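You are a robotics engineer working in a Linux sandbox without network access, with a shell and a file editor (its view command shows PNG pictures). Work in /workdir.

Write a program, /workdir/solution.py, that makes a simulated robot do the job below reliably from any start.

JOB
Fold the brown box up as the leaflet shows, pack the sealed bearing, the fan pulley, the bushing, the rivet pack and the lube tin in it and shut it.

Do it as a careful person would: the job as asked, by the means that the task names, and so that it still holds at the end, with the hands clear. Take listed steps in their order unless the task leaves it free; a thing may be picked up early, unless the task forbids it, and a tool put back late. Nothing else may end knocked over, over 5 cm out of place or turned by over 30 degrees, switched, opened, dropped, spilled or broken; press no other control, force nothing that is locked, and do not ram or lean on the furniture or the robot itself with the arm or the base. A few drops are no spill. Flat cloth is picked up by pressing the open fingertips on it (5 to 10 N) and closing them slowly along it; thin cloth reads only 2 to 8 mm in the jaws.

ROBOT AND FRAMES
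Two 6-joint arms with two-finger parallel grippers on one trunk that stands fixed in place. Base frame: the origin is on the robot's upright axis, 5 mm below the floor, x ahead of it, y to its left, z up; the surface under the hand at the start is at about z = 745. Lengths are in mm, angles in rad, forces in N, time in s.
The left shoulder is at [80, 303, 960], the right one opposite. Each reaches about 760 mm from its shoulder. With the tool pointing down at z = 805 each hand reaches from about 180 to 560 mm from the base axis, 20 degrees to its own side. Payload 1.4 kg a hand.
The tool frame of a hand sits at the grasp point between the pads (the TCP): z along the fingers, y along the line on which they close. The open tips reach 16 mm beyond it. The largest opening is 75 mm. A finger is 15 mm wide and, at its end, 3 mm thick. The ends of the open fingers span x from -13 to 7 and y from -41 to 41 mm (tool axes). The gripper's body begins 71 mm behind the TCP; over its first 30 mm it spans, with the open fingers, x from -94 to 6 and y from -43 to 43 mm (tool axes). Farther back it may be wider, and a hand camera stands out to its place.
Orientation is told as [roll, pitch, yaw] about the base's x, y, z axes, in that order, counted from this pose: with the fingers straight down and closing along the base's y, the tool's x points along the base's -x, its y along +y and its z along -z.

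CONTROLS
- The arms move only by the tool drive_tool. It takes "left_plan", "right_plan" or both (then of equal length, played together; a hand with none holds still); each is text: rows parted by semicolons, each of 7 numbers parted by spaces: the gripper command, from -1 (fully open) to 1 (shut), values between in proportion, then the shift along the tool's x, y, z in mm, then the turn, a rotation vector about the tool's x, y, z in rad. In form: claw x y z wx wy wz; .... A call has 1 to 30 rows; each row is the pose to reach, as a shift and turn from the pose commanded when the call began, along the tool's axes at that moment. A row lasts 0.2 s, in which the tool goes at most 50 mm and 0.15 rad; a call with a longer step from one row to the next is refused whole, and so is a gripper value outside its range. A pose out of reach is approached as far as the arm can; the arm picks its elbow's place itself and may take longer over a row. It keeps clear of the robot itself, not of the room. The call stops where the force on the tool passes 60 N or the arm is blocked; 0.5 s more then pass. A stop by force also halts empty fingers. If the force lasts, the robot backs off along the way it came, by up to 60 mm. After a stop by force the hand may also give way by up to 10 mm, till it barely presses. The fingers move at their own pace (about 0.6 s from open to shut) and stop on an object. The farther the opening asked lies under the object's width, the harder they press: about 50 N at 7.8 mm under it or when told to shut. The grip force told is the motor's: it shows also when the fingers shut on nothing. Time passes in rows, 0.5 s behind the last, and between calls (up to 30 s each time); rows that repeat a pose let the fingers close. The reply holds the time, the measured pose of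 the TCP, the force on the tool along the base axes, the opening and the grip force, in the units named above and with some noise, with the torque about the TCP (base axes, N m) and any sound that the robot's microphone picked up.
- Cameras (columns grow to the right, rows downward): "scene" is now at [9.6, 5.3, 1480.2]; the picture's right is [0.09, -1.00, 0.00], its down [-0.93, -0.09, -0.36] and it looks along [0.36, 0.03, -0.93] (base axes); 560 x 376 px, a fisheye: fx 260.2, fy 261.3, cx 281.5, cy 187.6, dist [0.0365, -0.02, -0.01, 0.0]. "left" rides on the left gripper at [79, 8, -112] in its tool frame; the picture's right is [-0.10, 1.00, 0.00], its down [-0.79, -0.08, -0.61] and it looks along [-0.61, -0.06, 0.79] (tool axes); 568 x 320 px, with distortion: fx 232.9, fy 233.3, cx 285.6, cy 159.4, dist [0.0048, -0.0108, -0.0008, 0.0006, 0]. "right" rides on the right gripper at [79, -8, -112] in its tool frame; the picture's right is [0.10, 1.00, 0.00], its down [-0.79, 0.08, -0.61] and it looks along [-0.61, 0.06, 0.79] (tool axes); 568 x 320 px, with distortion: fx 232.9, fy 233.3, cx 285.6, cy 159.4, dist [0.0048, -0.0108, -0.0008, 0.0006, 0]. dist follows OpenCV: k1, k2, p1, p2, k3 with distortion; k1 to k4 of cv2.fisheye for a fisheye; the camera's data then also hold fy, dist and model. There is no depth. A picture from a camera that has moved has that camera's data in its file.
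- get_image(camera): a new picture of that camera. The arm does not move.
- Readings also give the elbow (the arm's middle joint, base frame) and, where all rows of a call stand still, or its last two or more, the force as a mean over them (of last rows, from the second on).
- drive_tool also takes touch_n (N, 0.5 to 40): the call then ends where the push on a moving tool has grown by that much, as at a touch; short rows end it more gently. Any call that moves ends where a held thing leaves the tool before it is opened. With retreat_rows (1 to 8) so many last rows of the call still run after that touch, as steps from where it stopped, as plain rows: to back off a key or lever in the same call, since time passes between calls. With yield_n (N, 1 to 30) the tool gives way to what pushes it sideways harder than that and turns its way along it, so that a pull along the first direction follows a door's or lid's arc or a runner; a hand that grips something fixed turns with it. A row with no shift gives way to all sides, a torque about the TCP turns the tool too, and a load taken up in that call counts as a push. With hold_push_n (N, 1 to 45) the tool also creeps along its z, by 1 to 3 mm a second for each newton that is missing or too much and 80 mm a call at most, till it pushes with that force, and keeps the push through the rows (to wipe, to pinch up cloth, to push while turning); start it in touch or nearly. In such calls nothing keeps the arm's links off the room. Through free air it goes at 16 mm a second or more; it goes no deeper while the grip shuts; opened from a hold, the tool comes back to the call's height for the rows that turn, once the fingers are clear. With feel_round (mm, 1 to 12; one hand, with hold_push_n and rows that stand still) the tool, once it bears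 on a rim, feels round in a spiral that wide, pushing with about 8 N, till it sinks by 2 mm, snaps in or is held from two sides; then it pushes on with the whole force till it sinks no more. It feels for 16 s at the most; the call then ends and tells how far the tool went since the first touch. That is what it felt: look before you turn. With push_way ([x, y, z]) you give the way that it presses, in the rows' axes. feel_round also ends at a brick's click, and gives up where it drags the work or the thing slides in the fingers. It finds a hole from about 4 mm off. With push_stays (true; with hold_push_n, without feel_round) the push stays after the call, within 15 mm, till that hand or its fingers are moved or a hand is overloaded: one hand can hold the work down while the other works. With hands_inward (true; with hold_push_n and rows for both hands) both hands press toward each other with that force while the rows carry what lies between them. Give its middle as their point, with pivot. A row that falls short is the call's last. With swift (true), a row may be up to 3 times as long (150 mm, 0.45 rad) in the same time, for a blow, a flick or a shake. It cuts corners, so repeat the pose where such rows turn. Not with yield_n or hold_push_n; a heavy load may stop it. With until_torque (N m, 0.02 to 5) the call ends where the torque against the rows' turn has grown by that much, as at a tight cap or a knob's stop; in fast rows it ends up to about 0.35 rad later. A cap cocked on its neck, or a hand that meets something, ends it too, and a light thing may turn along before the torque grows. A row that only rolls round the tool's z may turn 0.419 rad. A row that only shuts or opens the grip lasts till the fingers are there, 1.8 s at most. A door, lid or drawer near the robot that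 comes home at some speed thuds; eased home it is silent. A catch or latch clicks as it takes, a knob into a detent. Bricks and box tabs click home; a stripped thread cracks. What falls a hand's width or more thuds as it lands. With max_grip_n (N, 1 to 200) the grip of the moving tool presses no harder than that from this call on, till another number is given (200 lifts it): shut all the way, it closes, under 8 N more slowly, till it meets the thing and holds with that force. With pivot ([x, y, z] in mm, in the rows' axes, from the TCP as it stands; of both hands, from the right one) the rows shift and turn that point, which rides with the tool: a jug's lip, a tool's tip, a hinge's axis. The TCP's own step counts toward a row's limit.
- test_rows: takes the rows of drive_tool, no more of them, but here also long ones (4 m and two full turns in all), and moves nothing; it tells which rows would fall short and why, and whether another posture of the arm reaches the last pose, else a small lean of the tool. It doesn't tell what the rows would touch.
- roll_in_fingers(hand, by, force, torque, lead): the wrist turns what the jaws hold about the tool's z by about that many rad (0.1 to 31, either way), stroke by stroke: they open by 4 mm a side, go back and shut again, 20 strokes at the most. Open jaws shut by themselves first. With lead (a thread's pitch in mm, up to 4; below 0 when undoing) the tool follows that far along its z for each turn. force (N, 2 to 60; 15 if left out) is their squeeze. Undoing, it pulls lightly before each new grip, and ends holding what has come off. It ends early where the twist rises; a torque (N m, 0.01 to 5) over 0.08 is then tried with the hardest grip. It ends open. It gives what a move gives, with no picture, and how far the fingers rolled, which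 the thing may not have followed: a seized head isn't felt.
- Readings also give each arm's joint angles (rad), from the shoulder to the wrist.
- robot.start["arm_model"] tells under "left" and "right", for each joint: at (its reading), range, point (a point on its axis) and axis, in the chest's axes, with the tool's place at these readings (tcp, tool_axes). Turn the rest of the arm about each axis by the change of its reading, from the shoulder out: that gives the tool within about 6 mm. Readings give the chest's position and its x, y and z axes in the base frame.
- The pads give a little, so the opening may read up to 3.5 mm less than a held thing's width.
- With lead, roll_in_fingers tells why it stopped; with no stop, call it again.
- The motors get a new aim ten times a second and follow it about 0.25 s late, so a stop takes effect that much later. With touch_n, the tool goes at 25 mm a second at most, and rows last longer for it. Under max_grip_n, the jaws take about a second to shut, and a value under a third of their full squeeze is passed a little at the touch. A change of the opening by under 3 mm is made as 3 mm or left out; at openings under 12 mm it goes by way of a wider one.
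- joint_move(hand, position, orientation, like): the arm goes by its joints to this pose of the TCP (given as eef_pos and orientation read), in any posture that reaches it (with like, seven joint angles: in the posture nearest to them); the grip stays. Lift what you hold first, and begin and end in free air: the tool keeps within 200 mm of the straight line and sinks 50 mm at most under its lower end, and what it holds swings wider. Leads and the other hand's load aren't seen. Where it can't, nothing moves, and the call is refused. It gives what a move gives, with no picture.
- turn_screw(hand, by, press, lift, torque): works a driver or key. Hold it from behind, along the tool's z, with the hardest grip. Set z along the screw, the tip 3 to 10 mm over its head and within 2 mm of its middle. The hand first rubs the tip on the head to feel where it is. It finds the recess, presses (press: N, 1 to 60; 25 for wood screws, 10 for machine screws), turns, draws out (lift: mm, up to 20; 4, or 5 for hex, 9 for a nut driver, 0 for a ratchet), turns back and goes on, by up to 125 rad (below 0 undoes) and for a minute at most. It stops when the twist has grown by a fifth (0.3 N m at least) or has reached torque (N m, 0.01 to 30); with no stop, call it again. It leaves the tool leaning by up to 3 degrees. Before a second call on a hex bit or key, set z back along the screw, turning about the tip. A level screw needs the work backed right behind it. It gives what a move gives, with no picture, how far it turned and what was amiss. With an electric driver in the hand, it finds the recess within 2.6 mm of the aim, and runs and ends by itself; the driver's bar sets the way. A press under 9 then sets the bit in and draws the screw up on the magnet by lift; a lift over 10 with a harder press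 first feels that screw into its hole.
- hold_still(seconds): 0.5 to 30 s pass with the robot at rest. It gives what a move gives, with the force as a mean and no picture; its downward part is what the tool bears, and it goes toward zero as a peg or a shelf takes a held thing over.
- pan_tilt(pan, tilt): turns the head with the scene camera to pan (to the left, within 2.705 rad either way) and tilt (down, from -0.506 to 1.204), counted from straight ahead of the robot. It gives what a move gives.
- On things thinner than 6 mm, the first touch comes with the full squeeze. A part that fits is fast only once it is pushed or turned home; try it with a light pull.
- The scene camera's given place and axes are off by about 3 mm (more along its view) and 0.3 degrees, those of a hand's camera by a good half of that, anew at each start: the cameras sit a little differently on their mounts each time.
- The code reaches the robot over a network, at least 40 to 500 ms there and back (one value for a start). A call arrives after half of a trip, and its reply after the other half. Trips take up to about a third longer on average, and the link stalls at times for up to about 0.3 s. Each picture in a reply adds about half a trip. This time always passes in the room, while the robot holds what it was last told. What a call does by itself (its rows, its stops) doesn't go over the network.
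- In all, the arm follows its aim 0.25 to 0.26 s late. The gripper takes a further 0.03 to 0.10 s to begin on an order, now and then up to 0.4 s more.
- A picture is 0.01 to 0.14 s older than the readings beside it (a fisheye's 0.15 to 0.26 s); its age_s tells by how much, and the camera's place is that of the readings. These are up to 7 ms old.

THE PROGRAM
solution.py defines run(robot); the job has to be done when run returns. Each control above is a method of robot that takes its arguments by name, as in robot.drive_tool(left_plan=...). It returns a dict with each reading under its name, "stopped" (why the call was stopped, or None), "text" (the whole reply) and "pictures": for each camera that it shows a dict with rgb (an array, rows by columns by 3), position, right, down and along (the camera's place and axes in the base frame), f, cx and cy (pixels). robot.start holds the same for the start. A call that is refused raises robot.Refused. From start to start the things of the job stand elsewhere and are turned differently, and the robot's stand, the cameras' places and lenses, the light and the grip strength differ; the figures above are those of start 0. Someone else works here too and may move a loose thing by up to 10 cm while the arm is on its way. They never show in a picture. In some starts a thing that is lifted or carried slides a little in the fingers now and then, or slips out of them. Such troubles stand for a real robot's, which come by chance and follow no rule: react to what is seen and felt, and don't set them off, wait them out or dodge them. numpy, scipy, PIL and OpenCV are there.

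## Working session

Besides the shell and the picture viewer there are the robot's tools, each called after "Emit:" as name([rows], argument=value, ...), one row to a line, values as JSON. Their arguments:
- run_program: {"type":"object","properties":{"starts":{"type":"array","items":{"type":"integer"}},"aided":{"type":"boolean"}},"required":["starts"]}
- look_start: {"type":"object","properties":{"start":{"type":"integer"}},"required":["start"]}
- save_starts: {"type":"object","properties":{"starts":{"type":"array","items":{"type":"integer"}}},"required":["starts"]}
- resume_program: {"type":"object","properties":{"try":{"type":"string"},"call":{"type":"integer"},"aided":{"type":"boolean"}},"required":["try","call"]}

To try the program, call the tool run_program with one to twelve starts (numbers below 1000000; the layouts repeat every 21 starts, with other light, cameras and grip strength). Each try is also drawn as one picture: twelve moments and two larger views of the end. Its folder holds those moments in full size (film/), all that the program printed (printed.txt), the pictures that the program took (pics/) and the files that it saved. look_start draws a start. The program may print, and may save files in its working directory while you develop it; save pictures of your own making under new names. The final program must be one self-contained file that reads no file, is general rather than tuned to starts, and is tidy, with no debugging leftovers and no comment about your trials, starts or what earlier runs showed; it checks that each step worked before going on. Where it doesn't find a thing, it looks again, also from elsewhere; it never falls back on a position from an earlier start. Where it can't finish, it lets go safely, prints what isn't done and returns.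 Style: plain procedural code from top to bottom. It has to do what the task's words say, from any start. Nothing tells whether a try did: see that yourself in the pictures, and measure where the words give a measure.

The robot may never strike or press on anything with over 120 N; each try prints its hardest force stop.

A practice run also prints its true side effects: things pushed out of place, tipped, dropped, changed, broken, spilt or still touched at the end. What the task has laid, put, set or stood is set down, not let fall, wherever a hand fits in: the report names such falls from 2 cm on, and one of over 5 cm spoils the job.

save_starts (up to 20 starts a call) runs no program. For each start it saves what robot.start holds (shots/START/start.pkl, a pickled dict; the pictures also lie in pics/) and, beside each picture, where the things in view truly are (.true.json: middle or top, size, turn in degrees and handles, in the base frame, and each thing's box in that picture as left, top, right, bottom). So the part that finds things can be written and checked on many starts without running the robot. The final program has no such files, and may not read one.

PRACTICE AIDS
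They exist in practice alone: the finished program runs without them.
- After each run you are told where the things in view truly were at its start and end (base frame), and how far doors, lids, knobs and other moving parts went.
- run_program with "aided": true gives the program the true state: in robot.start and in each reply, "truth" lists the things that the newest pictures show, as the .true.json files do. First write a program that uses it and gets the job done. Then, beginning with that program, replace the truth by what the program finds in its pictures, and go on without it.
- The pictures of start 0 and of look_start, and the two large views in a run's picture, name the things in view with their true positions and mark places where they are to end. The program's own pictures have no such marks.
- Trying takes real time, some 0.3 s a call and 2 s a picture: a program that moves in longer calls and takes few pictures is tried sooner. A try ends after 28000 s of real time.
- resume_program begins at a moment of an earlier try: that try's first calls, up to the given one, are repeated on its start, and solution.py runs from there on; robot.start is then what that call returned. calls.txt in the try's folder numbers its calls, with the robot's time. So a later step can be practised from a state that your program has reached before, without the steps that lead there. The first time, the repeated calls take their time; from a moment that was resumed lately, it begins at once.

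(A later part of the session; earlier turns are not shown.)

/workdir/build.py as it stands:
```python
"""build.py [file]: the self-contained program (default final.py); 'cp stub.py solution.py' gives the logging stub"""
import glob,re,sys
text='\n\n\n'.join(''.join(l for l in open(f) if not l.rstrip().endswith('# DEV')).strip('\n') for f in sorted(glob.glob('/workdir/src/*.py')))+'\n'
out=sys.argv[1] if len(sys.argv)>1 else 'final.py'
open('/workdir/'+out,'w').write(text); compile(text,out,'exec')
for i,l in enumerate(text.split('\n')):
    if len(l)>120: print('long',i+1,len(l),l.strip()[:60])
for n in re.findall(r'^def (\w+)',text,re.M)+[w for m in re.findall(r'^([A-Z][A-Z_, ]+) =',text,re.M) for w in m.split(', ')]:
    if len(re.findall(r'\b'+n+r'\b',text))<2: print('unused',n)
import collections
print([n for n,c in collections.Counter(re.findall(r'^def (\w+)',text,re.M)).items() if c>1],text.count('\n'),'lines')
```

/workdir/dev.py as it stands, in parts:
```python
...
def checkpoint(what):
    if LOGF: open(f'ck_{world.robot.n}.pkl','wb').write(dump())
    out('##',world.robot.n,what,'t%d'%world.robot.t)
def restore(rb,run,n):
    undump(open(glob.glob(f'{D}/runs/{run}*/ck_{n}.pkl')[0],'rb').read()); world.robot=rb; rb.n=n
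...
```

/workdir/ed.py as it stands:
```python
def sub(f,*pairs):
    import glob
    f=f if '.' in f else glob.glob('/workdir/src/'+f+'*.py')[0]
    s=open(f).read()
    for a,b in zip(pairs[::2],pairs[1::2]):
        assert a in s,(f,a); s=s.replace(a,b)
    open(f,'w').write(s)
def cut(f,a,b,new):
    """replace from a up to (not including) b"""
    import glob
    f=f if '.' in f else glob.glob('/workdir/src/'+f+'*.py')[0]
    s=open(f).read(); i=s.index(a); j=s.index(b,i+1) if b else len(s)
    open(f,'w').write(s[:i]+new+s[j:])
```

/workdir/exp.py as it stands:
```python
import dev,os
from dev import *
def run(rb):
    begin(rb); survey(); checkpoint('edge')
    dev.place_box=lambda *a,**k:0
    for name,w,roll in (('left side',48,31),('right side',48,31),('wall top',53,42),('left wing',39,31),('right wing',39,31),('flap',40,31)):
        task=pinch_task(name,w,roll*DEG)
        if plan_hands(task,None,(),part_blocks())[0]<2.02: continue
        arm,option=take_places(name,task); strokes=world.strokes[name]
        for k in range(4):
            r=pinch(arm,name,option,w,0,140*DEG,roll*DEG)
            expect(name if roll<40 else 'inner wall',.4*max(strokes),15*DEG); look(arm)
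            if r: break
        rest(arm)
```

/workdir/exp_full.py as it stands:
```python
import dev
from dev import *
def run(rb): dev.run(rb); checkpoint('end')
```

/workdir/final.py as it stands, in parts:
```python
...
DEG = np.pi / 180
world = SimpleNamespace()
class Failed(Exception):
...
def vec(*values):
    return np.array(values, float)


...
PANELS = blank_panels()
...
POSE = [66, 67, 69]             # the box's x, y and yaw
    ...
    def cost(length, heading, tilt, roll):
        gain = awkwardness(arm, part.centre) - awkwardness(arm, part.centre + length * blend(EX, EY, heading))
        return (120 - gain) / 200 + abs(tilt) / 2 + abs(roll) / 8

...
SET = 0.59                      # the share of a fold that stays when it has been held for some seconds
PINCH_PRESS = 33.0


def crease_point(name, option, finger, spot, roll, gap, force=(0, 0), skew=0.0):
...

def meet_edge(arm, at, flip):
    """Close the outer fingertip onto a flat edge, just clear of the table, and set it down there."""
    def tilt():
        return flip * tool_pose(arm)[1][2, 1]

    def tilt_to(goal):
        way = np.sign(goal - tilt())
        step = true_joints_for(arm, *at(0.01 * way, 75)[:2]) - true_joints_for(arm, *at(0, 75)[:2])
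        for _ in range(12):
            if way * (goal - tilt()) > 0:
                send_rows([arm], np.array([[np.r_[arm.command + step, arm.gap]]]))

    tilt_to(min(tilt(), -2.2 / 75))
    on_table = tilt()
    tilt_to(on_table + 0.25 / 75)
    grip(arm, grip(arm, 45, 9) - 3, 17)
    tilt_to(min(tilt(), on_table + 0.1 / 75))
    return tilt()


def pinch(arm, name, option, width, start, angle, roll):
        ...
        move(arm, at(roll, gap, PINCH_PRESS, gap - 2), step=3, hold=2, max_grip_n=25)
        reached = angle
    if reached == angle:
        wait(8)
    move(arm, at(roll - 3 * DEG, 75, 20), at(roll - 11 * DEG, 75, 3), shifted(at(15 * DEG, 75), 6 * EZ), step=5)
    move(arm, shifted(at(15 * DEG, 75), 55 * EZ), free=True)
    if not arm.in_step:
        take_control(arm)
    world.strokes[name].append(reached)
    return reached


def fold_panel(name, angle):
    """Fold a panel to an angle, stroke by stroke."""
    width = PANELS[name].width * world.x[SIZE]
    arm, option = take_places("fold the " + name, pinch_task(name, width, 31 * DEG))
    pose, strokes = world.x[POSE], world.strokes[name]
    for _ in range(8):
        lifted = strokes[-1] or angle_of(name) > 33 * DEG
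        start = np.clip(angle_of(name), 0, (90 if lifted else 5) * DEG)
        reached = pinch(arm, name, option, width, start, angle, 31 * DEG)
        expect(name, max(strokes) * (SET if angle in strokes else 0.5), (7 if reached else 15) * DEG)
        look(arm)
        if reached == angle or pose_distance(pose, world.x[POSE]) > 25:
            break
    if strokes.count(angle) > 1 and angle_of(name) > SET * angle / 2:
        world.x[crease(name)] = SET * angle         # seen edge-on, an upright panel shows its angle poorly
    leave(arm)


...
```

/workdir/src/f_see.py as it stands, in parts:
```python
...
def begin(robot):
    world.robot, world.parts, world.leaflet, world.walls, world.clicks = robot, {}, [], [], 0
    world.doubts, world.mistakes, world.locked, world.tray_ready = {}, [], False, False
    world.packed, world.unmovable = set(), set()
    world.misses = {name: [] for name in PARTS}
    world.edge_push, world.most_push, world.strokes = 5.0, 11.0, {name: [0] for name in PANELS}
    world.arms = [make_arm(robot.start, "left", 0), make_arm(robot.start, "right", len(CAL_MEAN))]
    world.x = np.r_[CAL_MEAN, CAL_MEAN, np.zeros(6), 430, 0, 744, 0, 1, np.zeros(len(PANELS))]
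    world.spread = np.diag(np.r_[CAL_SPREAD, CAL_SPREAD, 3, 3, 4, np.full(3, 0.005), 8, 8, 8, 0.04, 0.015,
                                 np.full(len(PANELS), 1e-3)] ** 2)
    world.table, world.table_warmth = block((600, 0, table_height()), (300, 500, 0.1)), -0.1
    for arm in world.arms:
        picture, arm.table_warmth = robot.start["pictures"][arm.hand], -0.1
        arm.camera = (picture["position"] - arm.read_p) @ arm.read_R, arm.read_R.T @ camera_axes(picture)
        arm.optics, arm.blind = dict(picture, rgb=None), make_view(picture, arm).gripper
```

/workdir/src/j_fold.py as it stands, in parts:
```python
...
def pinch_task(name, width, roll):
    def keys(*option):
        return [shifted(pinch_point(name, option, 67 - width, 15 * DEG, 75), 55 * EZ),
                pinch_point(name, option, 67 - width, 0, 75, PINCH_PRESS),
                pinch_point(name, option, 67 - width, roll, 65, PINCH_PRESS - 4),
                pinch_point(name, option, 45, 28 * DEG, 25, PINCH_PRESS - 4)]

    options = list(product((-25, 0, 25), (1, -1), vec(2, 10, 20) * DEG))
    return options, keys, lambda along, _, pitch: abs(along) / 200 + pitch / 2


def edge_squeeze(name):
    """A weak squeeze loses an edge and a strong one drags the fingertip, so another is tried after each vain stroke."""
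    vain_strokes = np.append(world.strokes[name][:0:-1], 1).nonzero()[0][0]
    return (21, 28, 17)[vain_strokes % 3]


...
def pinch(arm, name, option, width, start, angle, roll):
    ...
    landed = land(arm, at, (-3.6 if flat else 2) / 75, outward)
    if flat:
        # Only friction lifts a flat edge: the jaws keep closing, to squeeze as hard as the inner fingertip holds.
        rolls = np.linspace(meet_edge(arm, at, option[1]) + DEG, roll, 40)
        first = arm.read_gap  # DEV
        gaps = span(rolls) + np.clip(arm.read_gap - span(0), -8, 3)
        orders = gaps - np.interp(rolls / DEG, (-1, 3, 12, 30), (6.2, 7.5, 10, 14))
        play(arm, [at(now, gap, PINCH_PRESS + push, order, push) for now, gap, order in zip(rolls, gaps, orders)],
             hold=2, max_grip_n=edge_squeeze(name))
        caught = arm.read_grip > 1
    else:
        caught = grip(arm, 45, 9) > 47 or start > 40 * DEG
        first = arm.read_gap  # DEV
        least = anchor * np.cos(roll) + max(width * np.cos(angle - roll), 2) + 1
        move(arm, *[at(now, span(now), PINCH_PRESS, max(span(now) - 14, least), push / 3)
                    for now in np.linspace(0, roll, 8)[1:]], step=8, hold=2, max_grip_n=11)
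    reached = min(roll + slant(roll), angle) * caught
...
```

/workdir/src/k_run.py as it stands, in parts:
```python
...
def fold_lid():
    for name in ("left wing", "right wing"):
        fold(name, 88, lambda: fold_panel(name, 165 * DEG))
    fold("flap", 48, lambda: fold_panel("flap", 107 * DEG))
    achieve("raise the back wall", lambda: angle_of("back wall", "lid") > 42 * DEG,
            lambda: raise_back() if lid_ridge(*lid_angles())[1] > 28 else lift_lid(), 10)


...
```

```bash
cd /workdir && cat > e1.py <<'E'
from ed import *
cut('j_fold','    options = list(product((-25, 0, 25), (1, -1), vec(2, 10, 20) * DEG))','def meet_edge','''    def cost(along, flip, pitch):
        return abs(along) / 200 + pitch / 2 + 0.12 * world.vain_strokes[name].count((flip, pitch))

    return list(product((-25, 0, 25), (1, -1), vec(2, 10, 20) * DEG)), keys, cost


''')
sub('j_fold','PINCH_PRESS = 33.0\n','''PINCH_PRESS = 33.0
EDGE_SQUEEZES = 21, 28, 17      # tried in turn: a weak squeeze loses a flat edge, a strong one drags the fingertip
''','max_grip_n=edge_squeeze(name))','max_grip_n=EDGE_SQUEEZES[len(world.vain_strokes[name]) % 3])',
'''    world.strokes[name].append(reached)
''','''    world.strokes[name].append(reached)
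    world.vain_strokes[name] = [] if reached else world.vain_strokes[name] + [option[1:]]
''','world.x[POSE]) > 25:','world.x[POSE]) > 25 or len(world.vain_strokes[name]) % 4 == 3:')
sub('f_see','    world.edge_push, world.most_push, world.strokes = 5.0, 11.0, {name: [0] for name in PANELS}\n','''    world.edge_push, world.most_push = 5.0, 11.0
    world.strokes, world.vain_strokes = {name: [0] for name in PANELS}, {name: [] for name in PANELS}
''')
E
python e1.py; grep -n "def restore" -A14 dev.py; cp exp_full.py exp.py; python build.py final.py; python -m pyflakes final.py 2>&1 | head
```

```text
36:def restore(rb,run,n):
37-    undump(open(glob.glob(f'{D}/runs/{run}*/ck_{n}.pkl')[0],'rb').read()); world.robot=rb; rb.n=n
38-def snapshot(): return {'world':dump()}
39-def overlay(view,k=2):
40-    im=cv2.resize(view.picture['rgb'][...,::-1],None,fx=k,fy=k,interpolation=cv2.INTER_CUBIC)
41-    cs,_=cv2.findContours(cv2.resize(np.uint8(view.hidden>0),None,fx=k,fy=k),cv2.RETR_LIST,cv2.CHAIN_APPROX_NONE); cv2.drawContours(im,cs,-1,(255,0,255),1)
42-    e=getattr(view,'edges',None) or visible_edges(view,world.x,camera_pose(view,world.x)); off=getattr(view,'offset',np.zeros(len(e.panel)))
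43-    for p,o,b in zip(e.pixels,off,e.beyond):
44-        cv2.circle(im,tuple(np.int32(((p+.5)*k-.5)*16)),12,(0,255,0) if abs(o)<1.2 else (0,0,255) if np.isfinite(o) else (255,255,0) if b>=0 else (0,255,255),-1,cv2.LINE_AA,4)
45-    return im[::-1,::-1].copy() if view.arm else im
46-def sheet(ims,n=2,f='v/a.png'):
47-    h=max(i.shape[0] for i in ims); w=max(i.shape[1] for i in ims); ims=[np.pad(i,((0,h-i.shape[0]),(0,w-i.shape[1]),(0,0))) for i in ims]
48-    while len(ims)%n: ims.append(ims[0]*0)
49-    cv2.imwrite(f,np.vstack([np.hstack(ims[i:i+n]) for i in range(0,len(ims),n)]))
50-def why(task,arms=None,blocks=(),touched=None):
--
99:def restore_at(rb,run,n):
100-    """the world at any call of an earlier run"""
101-    import rec
102-    for name,k,r,note in rec.load(glob.glob(D+'/runs/'+run+'*')[0])[1:]:
103-        if note['n']>n: break
104-        if 'world' in note: undump(note['world'])
105-        for arm in getattr(world,'arms',[]):
106-            if 'left_eef_pos' in r: read_arm(arm,r)
107-            if arm.hand+'_plan' in k:
108-                row=np.array(k[arm.hand+'_plan'].split(';')[-1].split(),float); p,R=chain(arm,arm.command)[:2]
109-                arm.command=solve_joints(arm,p+R@row[1:4],R@rot(row[4:])); arm.gap=37.5*(1-row[0])
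110-    world.robot=rb; rb.n=n; world.last=rb.start
111-    for arm in world.arms: arm.aim=here(arm)
112-def tips(a,tag=''):
113-    p,R=tool_pose(a); c,Rb=box_pose(); I=lambda v:','.join('%.0f'%x for x in v)
[] 2758 lines
python3.13: No module named pyflakes
```

```bash
cd /workdir && python - <<'E'
from ed import *
sub('dev.py',"world.robot=rb; rb.n=n\ndef snapshot","world.robot=rb; rb.n=n\n    if not hasattr(world,'vain_strokes'): world.vain_strokes={k:[] for k in PANELS}\ndef snapshot")
E
cat > exp.py <<'E'
import dev,os
from dev import *
def run(rb):
    s=os.getcwd().split('start')[-1].split('_')[0]
    restore(rb,'110_start'+s,{'85':716,'88':840}[s])
    fold_lid(); checkpoint('end')
E
ls runs | grep -v "^[0-9]*_start[0-9]*$" | head -3; grep "^## " runs/110_start85/log.txt | tail -8;  grep "^## " runs/110_start88/log.txt | tail -8
```

```text
## 669 fold the flap t1495
## 716 lift the lid t1583
## 736 lift the lid t1639
## 756 lift the lid t1695
## 776 lift the lid t1750
## 796 lift the lid t1805
## 816 lift the lid t1861
## 836 end t1918
## 775 fold the flap t1502
## 840 lift the lid t1606
## 860 lift the lid t1655
## 880 lift the lid t1703
## 900 lift the lid t1752
## 920 lift the lid t1802
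## 940 lift the lid t1851
## 960 end t1900
```

Emit:
resume_program(try="110_start85", call=716, aided=true)

```text
start 85: the program ran to its end; ended at 1711 s after 36 calls; force stops 0; side effects: none; picture: runs/119_start85/film.png
truly, at the start (base frame, mm): brown box middle [468.0, -57.0, 733.0], turned 175.0 degrees; sealed bearing middle [652.0, -416.0, 740.0], turned 12.0 degrees; brown box inside top [468.0, -58.0, 735.0], turned 175.0 degrees; fan pulley middle [220.0, -195.0, 743.0], turned -76.0 degrees; bushing middle [302.0, -420.0, 740.0], turned 161.0 degrees; rivet pack middle [491.0, 331.0, 743.0], turned -155.0 degrees; lube tin middle [322.0, 203.0, 742.0], turned -17.0 degrees; brown box right front ear middle [353.0, 71.0, 733.0], turned to -0.0 degrees (shut 90.0, open 0.0); brown box right side middle [343.0, -46.0, 733.0], turned to 0.0 degrees (shut 90.0, open 0.0); brown box right back ear middle [334.0, -161.0, 733.0], turned to 0.0 degrees (shut 90.0, open 0.0); brown box front wall middle [478.0, 59.0, 733.0], turned to -0.0 degrees (shut 90.0, open 0.0); brown box wall top middle [480.0, 86.0, 733.0], turned to -0.0 degrees (shut 90.0, open 0.0); brown box inner wall middle [482.0, 113.0, 733.0], turned to 0.0 degrees (shut 90.0, open 0.0); brown box lid flap middle [441.0, -388.0, 733.0], turned to 0.0 degrees (shut 90.0, open 0.0); brown box back wall middle [459.0, -172.0, 733.0], turned to -0.0 degrees (shut 90.0, open 0.0); brown box right lid wing middle [334.0, -276.0, 733.0], turned to 0.0 degrees (shut 90.0, open 0.0)
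truly, at the end (base frame, mm): brown box middle [457.0, 124.0, 733.0], turned -177.0 degrees; sealed bearing middle [652.0, -416.0, 740.0], turned 12.0 degrees; brown box inside top [457.0, 123.0, 735.0], turned -177.0 degrees; fan pulley middle [220.0, -195.0, 743.0], turned -76.0 degrees; bushing middle [302.0, -420.0, 740.0], turned 161.0 degrees; rivet pack middle [598.0, 395.0, 743.0], turned 179.0 degrees; lube tin middle [375.0, 395.0, 743.0], turned 75.0 degrees; brown box right side middle [355.0, 120.0, 758.0], turned to 89.8 degrees (shut 90.0, open 0.0); brown box wall top middle [452.0, 213.0, 782.0], turned to 79.3 degrees (shut 90.0, open 0.0); brown box right lid wing middle [370.0, -50.0, 847.0], turned to 96.0 degrees (shut 90.0, open 0.0); brown box lid flap middle [467.0, -107.0, 917.0], turned to 58.5 degrees (shut 90.0, open 0.0); brown box front wall middle [452.0, 216.0, 758.0], turned to 89.5 degrees (shut 90.0, open 0.0); brown box inner wall middle [453.0, 209.0, 759.0], turned to 99.7 degrees (shut 90.0, open 0.0); brown box lid middle [465.0, -58.0, 832.0], turned to 8.4 degrees (shut 90.0, open 0.0); brown box right back ear middle [386.0, 33.0, 758.0], turned to 90.1 degrees (shut 90.0, open 0.0)
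truly, parts that move: brown box right front ear turns from 90 (shut) to 0 (open) degrees: -0 at the start, -18.9 to 142.4 on the way, 89.6 at the end; brown box right side turns from 90 (shut) to 0 (open) degrees: 0 at the start, 0 to 142.8 on the way, 89.8 at the end; brown box right back ear turns from 90 (shut) to 0 (open) degrees: 0 at the start, -18.9 to 154.1 on the way, 90.1 at the end; brown box front wall turns from 90 (shut) to 0 (open) degrees: -0 at the start, -0.3 to 91.6 on the way, 89.5 at the end; brown box wall top turns from 90 (shut) to 0 (open) degrees: -0 at the start, -0.3 to 80.3 on the way, 79.3 at the end; brown box inner wall turns from 90 (shut) to 0 (open) degrees: 0 at the start, -0.4 to 125.2 on the way, 99.7 at the end; brown box lid flap turns from 90 (shut) to 0 (open) degrees: 0 at the start, 0 to 102.3 on the way, 58.5 at the end; brown box back wall turns from 90 (shut) to 0 (open) degrees: -0 at the start, -0.3 to 48.2 on the way, 41.8 at the end
```

```bash
cd /workdir; cut -c1-200 runs/119*/log.txt | head -50
```

```text
## 716 raise the back wall t0
plan lift the lid r [0.0,-1.0,0.7,1.1,1.0] [0.0,0.0,0.0,0.6] 0.45
L721 0.90 Ls89 Rs89 Lfe90 Rfe90 Lbe93 Rbe90 F91 T82(79) I98 Fl62(58) Lw100 Rw97 @454,129,183 err0,2,1,0
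L730 0.86 B19
L736 0.90 Rw97
## 736 raise the back wall t1632
plan raise the back wall r [0.0,0.5,0.2] [0.0,-40.0,0.0,0.6] -0.06
L741 0.86 @454,124,182 err-1,-2,1,-1
L752 0.84 B44 Lid6 @459,122,183
## 752 end t1709
```

```bash
cd /workdir && ls -la --time-style=full-iso exp.py runs/119*/ | cut -c24-120; for s in 84 85 86 87 88 89 90 91; do ls -lt --time-style=full-iso runs/110_start$s/ck_*.pkl | sed -n '1p;$p' | cut -c38-60 | tr '\n' ' '; echo; done; nproc; uptime
```

```text
t  183 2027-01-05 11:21:47.757561402 +0000 exp.py



ent    4096 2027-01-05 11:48:56.365620927 +0000 .
ent    4096 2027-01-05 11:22:07.181562112 +0000 ..
ent   17232 1970-01-01 00:00:00.000000000 +0000 calls.txt
ent   60809 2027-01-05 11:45:27.233613283 +0000 ck_716.pkl
ent   60978 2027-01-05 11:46:28.593615526 +0000 ck_736.pkl
ent   60980 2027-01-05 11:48:21.181619641 +0000 ck_752.pkl
ent    4096 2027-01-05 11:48:56.345620926 +0000 film
ent 1565088 1970-01-01 00:00:00.000000000 +0000 film.png
ent 8431940 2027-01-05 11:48:15.821619445 +0000 log.pkl
ent     415 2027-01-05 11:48:21.181619641 +0000 log.txt
ent    4096 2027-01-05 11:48:15.810221679 +0000 pics
ent       0 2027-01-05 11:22:07.472197060 +0000 printed.txt
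ent     307 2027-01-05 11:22:07.190653536 +0000 solution.py
1-05 09:30:37.881317624 1-05 08:54:21.710564700 
1-05 09:27:49.141311456 1-05 08:54:07.553237569 
1-05 09:34:20.781325771 1-05 08:53:42.342718017 
1-05 09:35:49.509329014 1-05 08:53:53.029237038 
1-05 09:28:48.609313630 1-05 08:54:20.273238034 
1-05 09:35:44.977328848 1-05 08:54:13.473237785 
1-05 09:21:56.365298563 1-05 08:53:51.633236987 
1-05 09:58:33.093378851 1-05 08:54:24.049238172 
2
 11:49:18 up 1 day,  4:57,  0 users,  load average: 0.23, 0.14, 0.09
```

```bash
cd /workdir && cp exp_full.py exp.py && rm -rf /tmp/src_120 && cp -r src /tmp/src_120 && df -h . | tail -1
```

```text
/dev/vda        252G   15G   68G  18% /
```

Emit:
run_program(starts=[92,93,95,96,97,98,99,115,127,88,90,121], aided=true)

```text
start 92: the program ran to its end; ended at 1988 s after 869 calls; force stops 0; side effects: none; picture: runs/120_start92/film.png
truly, at the start (base frame, mm): brown box middle [485.0, -149.0, 738.0], turned -8.0 degrees; sealed bearing middle [476.0, -514.0, 744.0], turned -104.0 degrees; brown box inside top [485.0, -147.0, 739.0], turned -8.0 degrees; fan pulley middle [318.0, -463.0, 748.0], turned 104.0 degrees; bushing middle [304.0, -377.0, 746.0], turned -2.0 degrees; rivet pack middle [443.0, 282.0, 746.0], turned -147.0 degrees; lube tin middle [337.0, 239.0, 747.0], turned 17.0 degrees; brown box left back ear middle [377.0, -16.0, 738.0], turned to 0.0 degrees (shut 90.0, open 0.0); brown box left lid wing middle [404.0, 95.0, 738.0], turned to 0.0 degrees (shut 90.0, open 0.0); brown box left side middle [360.0, -130.0, 738.0], turned to -0.0 degrees (shut 90.0, open 0.0); brown box left front ear middle [343.0, -246.0, 738.0], turned to -0.0 degrees (shut 90.0, open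 0.0); brown box back wall middle [501.0, -34.0, 738.0], turned to 0.0 degrees (shut 90.0, open 0.0); brown box wall top middle [464.0, -290.0, 738.0], turned to 0.0 degrees (shut 90.0, open 0.0); brown box front wall middle [468.0, -263.0, 738.0], turned to -0.0 degrees (shut 90.0, open 0.0); brown box inner wall middle [460.0, -317.0, 738.0], turned to 0.0 degrees (shut 90.0, open 0.0); brown box lid middle [518.0, 75.0, 738.0], turned to -0.0 degrees (shut 90.0, open 0.0)
truly, at the end (base frame, mm): brown box wall top middle [389.0, -202.0, 787.0], turned to 79.3 degrees (shut 90.0, open 0.0); brown box front wall middle [388.0, -205.0, 762.0], turned to 89.5 degrees (shut 90.0, open 0.0); brown box lid flap middle [392.0, -195.0, 771.0], turned to 88.2 degrees (shut 90.0, open 0.0); brown box inner wall middle [390.0, -199.0, 764.0], turned to 99.7 degrees (shut 90.0, open 0.0); brown box left lid wing middle [334.0, -82.0, 770.0], turned to 95.4 degrees (shut 90.0, open 0.0); brown box left side middle [327.0, -83.0, 762.0], turned to 89.6 degrees (shut 90.0, open 0.0); brown box lid middle [424.0, -113.0, 788.0], turned to 91.2 degrees (shut 90.0, open 0.0); brown box left back ear middle [384.0, -11.0, 762.0], turned to 90.3 degrees (shut 90.0, open 0.0); brown box back wall middle [455.0, -34.0, 762.0], turned to 87.4 degrees (shut 90.0, open 0.0)
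truly, parts that move: brown box left back ear turns from 90 (shut) to 0 (open) degrees: 0 at the start, -13.8 to 153.5 on the way, 90.3 at the end; brown box left lid wing turns from 90 (shut) to 0 (open) degrees: 0 at the start, 0 to 161.3 on the way, 95.4 at the end; brown box left side turns from 90 (shut) to 0 (open) degrees: -0 at the start, -0 to 141.1 on the way, 89.6 at the end; brown box left front ear turns from 90 (shut) to 0 (open) degrees: -0 at the start, -13.8 to 138.8 on the way, 89.6 at the end; brown box back wall turns from 90 (shut) to 0 (open) degrees: 0 at the start, -0.7 to 90.7 on the way, 87.4 at the end; brown box wall top turns from 90 (shut) to 0 (open) degrees: 0 at the start, -1.9 to 80.9 on the way, 79.3 at the end; brown box front wall turns from 90 (shut) to 0 (open) degrees: -0 at the start, -0.1 to 90.7 on the way, 89.5 at the end; brown box inner wall turns from 90 (shut) to 0 (open) degrees: 0 at the start, -0.2 to 123.4 on the way, 99.7 at the end
raise the back wall: a move was cut short: stopped in row 8 (left hand): the held thing left the tool; the commanded pose is now the measured one
pack the rivet pack: a move was cut short: stopped in row 7 (left hand): the held thing left the tool; the commanded pose is now the measured one

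start 93: the program ran to its end; ended at 2000 s after 999 calls; force stops 0; side effects: none; picture: runs/120_start93/film.png
truly, at the start (base frame, mm): brown box middle [502.0, 87.0, 748.0], turned 45.0 degrees; sealed bearing middle [503.0, -233.0, 754.0], turned -28.0 degrees; brown box inside top [501.0, 88.0, 750.0], turned 45.0 degrees; fan pulley middle [640.0, -154.0, 758.0], turned -83.0 degrees; bushing middle [702.0, -66.0, 756.0], turned 120.0 degrees; rivet pack middle [473.0, 408.0, 757.0], turned 7.0 degrees; lube tin middle [590.0, 513.0, 757.0], turned -16.0 degrees; brown box left lid wing middle [258.0, 169.0, 748.0], turned to 0.0 degrees (shut 90.0, open 0.0); brown box left back ear middle [332.0, 81.0, 748.0], turned to 0.0 degrees (shut 90.0, open 0.0); brown box lid middle [343.0, 248.0, 748.0], turned to -0.0 degrees (shut 90.0, open 0.0); brown box back wall middle [421.0, 170.0, 748.0], turned to -0.0 degrees (shut 90.0, open 0.0); brown box lid flap middle [268.0, 324.0, 748.0], turned to 0.0 degrees (shut 90.0, open 0.0); brown box left side middle [413.0, -1.0, 748.0], turned to 0.0 degrees (shut 90.0, open 0.0); brown box right lid wing middle [423.0, 332.0, 748.0], turned to 0.0 degrees (shut 90.0, open 0.0); brown box right back ear middle [510.0, 257.0, 748.0], turned to 0.0 degrees (shut 90.0, open 0.0); brown box right side middle [591.0, 176.0, 748.0], turned to 0.0 degrees (shut 90.0, open 0.0)
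truly, at the end (base frame, mm): brown box wall top middle [420.0, -206.0, 797.0], turned to 86.7 degrees (shut 90.0, open 0.0); brown box front wall middle [418.0, -209.0, 773.0], turned to 89.4 degrees (shut 90.0, open 0.0); brown box inner wall middle [421.0, -202.0, 773.0], turned to 92.4 degrees (shut 90.0, open 0.0); brown box left side middle [352.0, -90.0, 773.0], turned to 90.6 degrees (shut 90.0, open 0.0); brown box left lid wing middle [360.0, -88.0, 775.0], turned to 98.8 degrees (shut 90.0, open 0.0); brown box lid middle [450.0, -116.0, 793.0], turned to 94.5 degrees (shut 90.0, open 0.0); brown box left back ear middle [406.0, -14.0, 772.0], turned to 89.5 degrees (shut 90.0, open 0.0); brown box right side middle [544.0, -155.0, 773.0], turned to 89.6 degrees (shut 90.0, open 0.0); brown box back wall middle [478.0, -34.0, 773.0], turned to 87.7 degrees (shut 90.0, open 0.0)
truly, parts that move: brown box left lid wing turns from 90 (shut) to 0 (open) degrees: 0 at the start, 0 to 166.3 on the way, 98.8 at the end; brown box left back ear turns from 90 (shut) to 0 (open) degrees: 0 at the start, -12.3 to 152.2 on the way, 89.5 at the end; brown box lid turns from 90 (shut) to 0 (open) degrees: -0 at the start, -0.8 to 94.5 on the way, 94.5 at the end; brown box back wall turns from 90 (shut) to 0 (open) degrees: -0 at the start, -0.9 to 90.5 on the way, 87.7 at the end; brown box lid flap turns from 90 (shut) to 0 (open) degrees: 0 at the start, 0 to 109.4 on the way, 85.3 at the end; brown box left side turns from 90 (shut) to 0 (open) degrees: 0 at the start, 0 to 140.4 on the way, 90.6 at the end; brown box right lid wing turns from 90 (shut) to 0 (open) degrees: 0 at the start, 0 to 168.4 on the way, 100.2 at the end; brown box right back ear turns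 from 90 (shut) to 0 (open) degrees: 0 at the start, -4.8 to 155.3 on the way, 91.1 at the end

start 95: the program ran to its end; ended at 2094 s after 1011 calls; force stops 0; side effects: none; picture: runs/120_start95/film.png
truly, at the start (base frame, mm): brown box middle [486.0, 2.0, 733.0], turned -29.0 degrees; sealed bearing middle [430.0, -250.0, 740.0], turned 78.0 degrees; brown box inside top [486.0, 4.0, 734.0], turned -29.0 degrees; fan pulley middle [700.0, -197.0, 742.0], turned -52.0 degrees; bushing middle [605.0, -289.0, 741.0], turned -5.0 degrees; rivet pack middle [562.0, 475.0, 741.0], turned 5.0 degrees; lube tin middle [412.0, 323.0, 742.0], turned 74.0 degrees; brown box left back ear middle [433.0, 164.0, 733.0], turned to 0.0 degrees (shut 90.0, open 0.0); brown box left side middle [376.0, 64.0, 733.0], turned to 0.0 degrees (shut 90.0, open 0.0); brown box left lid wing middle [497.0, 259.0, 733.0], turned to 0.0 degrees (shut 90.0, open 0.0); brown box back wall middle [542.0, 103.0, 733.0], turned to -0.0 degrees (shut 90.0, open 0.0); brown box left front ear middle [319.0, -39.0, 733.0], turned to -0.0 degrees (shut 90.0, open 0.0); brown box lid middle [596.0, 200.0, 733.0], turned to 0.0 degrees (shut 90.0, open 0.0); brown box front wall middle [429.0, -99.0, 733.0], turned to -0.0 degrees (shut 90.0, open 0.0); brown box lid flap middle [648.0, 292.0, 733.0], turned to 0.0 degrees (shut 90.0, open 0.0); brown box wall top middle [416.0, -122.0, 733.0], turned to -0.0 degrees (shut 90.0, open 0.0)
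truly, at the end (base frame, mm): brown box wall top middle [421.0, -215.0, 782.0], turned to 78.1 degrees (shut 90.0, open 0.0); brown box front wall middle [420.0, -218.0, 757.0], turned to 89.5 degrees (shut 90.0, open 0.0); brown box inner wall middle [423.0, -212.0, 759.0], turned to 100.8 degrees (shut 90.0, open 0.0); brown box left side middle [362.0, -94.0, 757.0], turned to 89.7 degrees (shut 90.0, open 0.0); brown box left lid wing middle [371.0, -93.0, 759.0], turned to 98.5 degrees (shut 90.0, open 0.0); brown box lid middle [458.0, -128.0, 778.0], turned to 94.1 degrees (shut 90.0, open 0.0); brown box left back ear middle [422.0, -23.0, 757.0], turned to 89.5 degrees (shut 90.0, open 0.0); brown box right side middle [549.0, -174.0, 757.0], turned to 89.5 degrees (shut 90.0, open 0.0); brown box back wall middle [492.0, -49.0, 757.0], turned to 88.1 degrees (shut 90.0, open 0.0)
truly, parts that move: brown box left back ear turns from 90 (shut) to 0 (open) degrees: 0 at the start, -7.9 to 147.4 on the way, 89.5 at the end; brown box left side turns from 90 (shut) to 0 (open) degrees: 0 at the start, 0 to 138.3 on the way, 89.7 at the end; brown box left lid wing turns from 90 (shut) to 0 (open) degrees: 0 at the start, 0 to 165.8 on the way, 98.5 at the end; brown box back wall turns from 90 (shut) to 0 (open) degrees: -0 at the start, -1.5 to 90.6 on the way, 88.1 at the end; brown box left front ear turns from 90 (shut) to 0 (open) degrees: -0 at the start, -7.9 to 135.5 on the way, 89.6 at the end; brown box lid turns from 90 (shut) to 0 (open) degrees: 0 at the start, -0.7 to 94.1 on the way, 94.1 at the end; brown box front wall turns from 90 (shut) to 0 (open) degrees: -0 at the start, -0.1 to 92.8 on the way, 89.5 at the end; brown box lid flap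 turns from 90 (shut) to 0 (open) degrees: 0 at the start, 0 to 111.1 on the way, 85.8 at the end
fold the right side: the sealed bearing has moved

start 96: the program ran to its end; ended at 1817 s after 864 calls; force stops 0; side effects: none; picture: runs/120_start96/film.png
truly, at the start (base frame, mm): brown box middle [493.0, -16.0, 743.0], turned -3.0 degrees; sealed bearing middle [505.0, -449.0, 749.0], turned 55.0 degrees; brown box inside top [494.0, -14.0, 744.0], turned -3.0 degrees; fan pulley middle [439.0, -295.0, 751.0], turned -106.0 degrees; bushing middle [341.0, -214.0, 750.0], turned -82.0 degrees; rivet pack middle [702.0, 296.0, 752.0], turned -25.0 degrees; lube tin middle [451.0, 383.0, 751.0], turned 164.0 degrees; brown box left front ear middle [362.0, -126.0, 743.0], turned to -0.0 degrees (shut 90.0, open 0.0); brown box left side middle [368.0, -9.0, 743.0], turned to 0.0 degrees (shut 90.0, open 0.0); brown box inner wall middle [484.0, -186.0, 743.0], turned to 0.0 degrees (shut 90.0, open 0.0); brown box wall top middle [485.0, -159.0, 743.0], turned to -0.0 degrees (shut 90.0, open 0.0); brown box front wall middle [487.0, -131.0, 743.0], turned to -0.0 degrees (shut 90.0, open 0.0); brown box left lid wing middle [391.0, 220.0, 743.0], turned to 0.0 degrees (shut 90.0, open 0.0); brown box lid flap middle [512.0, 316.0, 743.0], turned to 0.0 degrees (shut 90.0, open 0.0); brown box left back ear middle [375.0, 106.0, 743.0], turned to 0.0 degrees (shut 90.0, open 0.0); brown box lid middle [506.0, 210.0, 743.0], turned to 0.0 degrees (shut 90.0, open 0.0)
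truly, at the end (base frame, mm): brown box inside top [422.0, -121.0, 744.0], turned -20.0 degrees; brown box wall top middle [391.0, -206.0, 791.0], turned to 79.9 degrees (shut 90.0, open 0.0); brown box front wall middle [390.0, -209.0, 767.0], turned to 89.5 degrees (shut 90.0, open 0.0); brown box inner wall middle [392.0, -202.0, 768.0], turned to 99.1 degrees (shut 90.0, open 0.0); brown box left side middle [327.0, -88.0, 767.0], turned to 90.8 degrees (shut 90.0, open 0.0); brown box left lid wing middle [335.0, -86.0, 769.0], turned to 97.1 degrees (shut 90.0, open 0.0); brown box lid middle [424.0, -117.0, 787.0], turned to 94.0 degrees (shut 90.0, open 0.0); brown box right side middle [517.0, -158.0, 767.0], turned to 89.5 degrees (shut 90.0, open 0.0); brown box left back ear middle [383.0, -14.0, 766.0], turned to 89.5 degrees (shut 90.0, open 0.0); brown box back wall middle [454.0, -36.0, 767.0], turned to 88.2 degrees (shut 90.0, open 0.0)
truly, parts that move: brown box left front ear turns from 90 (shut) to 0 (open) degrees: -0 at the start, -27.8 to 137.9 on the way, 89.6 at the end; brown box left side turns from 90 (shut) to 0 (open) degrees: 0 at the start, 0 to 146.1 on the way, 90.8 at the end; brown box inner wall turns from 90 (shut) to 0 (open) degrees: 0 at the start, -0.4 to 106.7 on the way, 99.1 at the end; brown box wall top turns from 90 (shut) to 0 (open) degrees: -0 at the start, -0.2 to 80.1 on the way, 79.9 at the end; brown box front wall turns from 90 (shut) to 0 (open) degrees: -0 at the start, -0.1 to 91.9 on the way, 89.5 at the end; brown box left lid wing turns from 90 (shut) to 0 (open) degrees: 0 at the start, 0 to 163.6 on the way, 97.1 at the end; brown box lid flap turns from 90 (shut) to 0 (open) degrees: 0 at the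 start, 0 to 106.7 on the way, 85.9 at the end; brown box left back ear turns from 90 (shut) to 0 (open) degrees: 0 at the start, -27.7 to 149.8 on the way, 89.5 at the end
pack the sealed bearing: a move was cut short: stopped in row 8 (right hand): the held thing left the tool; the commanded pose is now the measured one

start 97: the program ran to its end; ended at 1938 s after 866 calls; force stops 0; side effects: none; picture: runs/120_start97/film.png
truly, at the start (base frame, mm): brown box middle [424.0, 81.0, 747.0], turned 13.0 degrees; sealed bearing middle [429.0, -273.0, 754.0], turned 116.0 degrees; brown box inside top [424.0, 83.0, 749.0], turned 13.0 degrees; fan pulley middle [691.0, -50.0, 756.0], turned -35.0 degrees; bushing middle [345.0, -177.0, 755.0], turned 152.0 degrees; rivet pack middle [336.0, 585.0, 757.0], turned 56.0 degrees; lube tin middle [485.0, 499.0, 756.0], turned 153.0 degrees; brown box left back ear middle [276.0, 166.0, 747.0], turned to 0.0 degrees (shut 90.0, open 0.0); brown box left lid wing middle [261.0, 279.0, 747.0], turned to 0.0 degrees (shut 90.0, open 0.0); brown box back wall middle [399.0, 194.0, 747.0], turned to -0.0 degrees (shut 90.0, open 0.0); brown box left side middle [302.0, 53.0, 747.0], turned to 0.0 degrees (shut 90.0, open 0.0); brown box lid middle [374.0, 302.0, 747.0], turned to 0.0 degrees (shut 90.0, open 0.0); brown box lid flap middle [351.0, 405.0, 747.0], turned to 0.0 degrees (shut 90.0, open 0.0); brown box right back ear middle [521.0, 221.0, 747.0], turned to 0.0 degrees (shut 90.0, open 0.0); brown box right lid wing middle [486.0, 330.0, 747.0], turned to 0.0 degrees (shut 90.0, open 0.0); brown box left front ear middle [328.0, -61.0, 747.0], turned to -0.0 degrees (shut 90.0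, open 0.0)
truly, at the end (base frame, mm): brown box wall top middle [393.0, -195.0, 795.0], turned to 86.0 degrees (shut 90.0, open 0.0); brown box front wall middle [392.0, -198.0, 771.0], turned to 89.4 degrees (shut 90.0, open 0.0); brown box inner wall middle [394.0, -191.0, 772.0], turned to 93.1 degrees (shut 90.0, open 0.0); brown box left side middle [327.0, -78.0, 771.0], turned to 91.1 degrees (shut 90.0, open 0.0); brown box left lid wing middle [334.0, -76.0, 773.0], turned to 95.5 degrees (shut 90.0, open 0.0); brown box lid middle [424.0, -105.0, 792.0], turned to 94.6 degrees (shut 90.0, open 0.0); brown box left back ear middle [381.0, -4.0, 771.0], turned to 90.0 degrees (shut 90.0, open 0.0); brown box right side middle [518.0, -145.0, 771.0], turned to 89.6 degrees (shut 90.0, open 0.0); brown box back wall middle [452.0, -24.0, 771.0], turned to 87.6 degrees (shut 90.0, open 0.0)
truly, parts that move: brown box left back ear turns from 90 (shut) to 0 (open) degrees: 0 at the start, -2.5 to 152.1 on the way, 90 at the end; brown box left lid wing turns from 90 (shut) to 0 (open) degrees: 0 at the start, 0 to 161.1 on the way, 95.5 at the end; brown box back wall turns from 90 (shut) to 0 (open) degrees: -0 at the start, -1.1 to 90.6 on the way, 87.6 at the end; brown box left side turns from 90 (shut) to 0 (open) degrees: 0 at the start, 0 to 135.7 on the way, 91.1 at the end; brown box lid turns from 90 (shut) to 0 (open) degrees: 0 at the start, -0.6 to 94.6 on the way, 94.6 at the end; brown box lid flap turns from 90 (shut) to 0 (open) degrees: 0 at the start, 0 to 108.1 on the way, 85.1 at the end; brown box right back ear turns from 90 (shut) to 0 (open) degrees: 0 at the start, -6.2 to 155.9 on the way, 90 at the end; brown box right lid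 wing turns from 90 (shut) to 0 (open) degrees: 0 at the start, 0 to 162.7 on the way, 96.3 at the end

start 98: the program ran to its end; ended at 1814 s after 893 calls; force stops 0; side effects: none; picture: runs/120_start98/film.png
truly, at the start (base frame, mm): brown box middle [414.0, -57.0, 746.0], turned -10.0 degrees; sealed bearing middle [583.0, -299.0, 753.0], turned 73.0 degrees; brown box inside top [414.0, -56.0, 748.0], turned -10.0 degrees; fan pulley middle [381.0, -401.0, 757.0], turned 43.0 degrees; bushing middle [356.0, -303.0, 753.0], turned 131.0 degrees; rivet pack middle [449.0, 434.0, 756.0], turned -156.0 degrees; lube tin middle [623.0, 288.0, 756.0], turned 139.0 degrees; brown box inner wall middle [384.0, -225.0, 746.0], turned to 0.0 degrees (shut 90.0, open 0.0); brown box wall top middle [388.0, -198.0, 746.0], turned to -0.0 degrees (shut 90.0, open 0.0); brown box front wall middle [393.0, -171.0, 746.0], turned to -0.0 degrees (shut 90.0, open 0.0); brown box left front ear middle [269.0, -151.0, 746.0], turned to -0.0 degrees (shut 90.0, open 0.0); brown box left side middle [290.0, -35.0, 746.0], turned to 0.0 degrees (shut 90.0, open 0.0); brown box right front ear middle [516.0, -195.0, 746.0], turned to -0.0 degrees (shut 90.0, open 0.0); brown box left lid wing middle [341.0, 189.0, 746.0], turned to 0.0 degrees (shut 90.0, open 0.0); brown box lid flap middle [473.0, 270.0, 746.0], turned to 0.0 degrees (shut 90.0, open 0.0); brown box right side middle [537.0, -80.0, 746.0], turned to 0.0 degrees (shut 90.0, open 0.0)
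truly, at the end (base frame, mm): brown box wall top middle [386.0, -190.0, 795.0], turned to 80.2 degrees (shut 90.0, open 0.0); brown box front wall middle [384.0, -193.0, 771.0], turned to 89.5 degrees (shut 90.0, open 0.0); brown box inner wall middle [387.0, -187.0, 772.0], turned to 98.9 degrees (shut 90.0, open 0.0); brown box left side middle [326.0, -70.0, 771.0], turned to 90.1 degrees (shut 90.0, open 0.0); brown box left lid wing middle [334.0, -69.0, 773.0], turned to 99.2 degrees (shut 90.0, open 0.0); brown box lid middle [422.0, -103.0, 791.0], turned to 93.7 degrees (shut 90.0, open 0.0); brown box left back ear middle [384.0, 1.0, 770.0], turned to 91.9 degrees (shut 90.0, open 0.0); brown box right side middle [513.0, -147.0, 771.0], turned to 89.5 degrees (shut 90.0, open 0.0); brown box back wall middle [455.0, -23.0, 771.0], turned to 88.4 degrees (shut 90.0, open 0.0)
truly, parts that move: brown box inner wall turns from 90 (shut) to 0 (open) degrees: 0 at the start, 0 to 124.1 on the way, 98.9 at the end; brown box wall top turns from 90 (shut) to 0 (open) degrees: -0 at the start, -0.3 to 81.8 on the way, 80.2 at the end; brown box front wall turns from 90 (shut) to 0 (open) degrees: -0 at the start, -0.2 to 92.5 on the way, 89.5 at the end; brown box left front ear turns from 90 (shut) to 0 (open) degrees: -0 at the start, -1.2 to 139.3 on the way, 89.6 at the end; brown box left side turns from 90 (shut) to 0 (open) degrees: 0 at the start, 0 to 137.7 on the way, 90.1 at the end; brown box right front ear turns from 90 (shut) to 0 (open) degrees: -0 at the start, -6.4 to 144.5 on the way, 89.6 at the end; brown box left lid wing turns from 90 (shut) to 0 (open) degrees: 0 at the start, 0 to 166.7 on the way, 99.2 at the end; brown box lid flap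 turns from 90 (shut) to 0 (open) degrees: 0 at the start, 0 to 114.5 on the way, 86.2 at the end

start 99: the program ran to its end; ended at 1710 s after 815 calls; force stops 0; side effects: none; picture: runs/120_start99/film.png
truly, at the start (base frame, mm): brown box middle [367.0, -94.0, 750.0], turned 7.0 degrees; sealed bearing middle [460.0, -346.0, 756.0], turned -154.0 degrees; brown box inside top [366.0, -92.0, 751.0], turned 7.0 degrees; fan pulley middle [272.0, -416.0, 760.0], turned -136.0 degrees; bushing middle [373.0, -340.0, 757.0], turned -68.0 degrees; rivet pack middle [647.0, 275.0, 759.0], turned 47.0 degrees; lube tin middle [457.0, 294.0, 758.0], turned 128.0 degrees; brown box front wall middle [380.0, -209.0, 750.0], turned to -0.0 degrees (shut 90.0, open 0.0); brown box wall top middle [383.0, -236.0, 750.0], turned to -0.0 degrees (shut 90.0, open 0.0); brown box inner wall middle [386.0, -263.0, 750.0], turned to 0.0 degrees (shut 90.0, open 0.0); brown box left front ear middle [256.0, -225.0, 750.0], turned to -0.0 degrees (shut 90.0, open 0.0); brown box left side middle [242.0, -109.0, 750.0], turned to 0.0 degrees (shut 90.0, open 0.0); brown box lid flap middle [327.0, 236.0, 750.0], turned to 0.0 degrees (shut 90.0, open 0.0); brown box right front ear middle [505.0, -196.0, 750.0], turned to -0.0 degrees (shut 90.0, open 0.0); brown box right side middle [491.0, -79.0, 750.0], turned to 0.0 degrees (shut 90.0, open 0.0); brown box back wall middle [353.0, 21.0, 750.0], turned to -0.0 degrees (shut 90.0, open 0.0)
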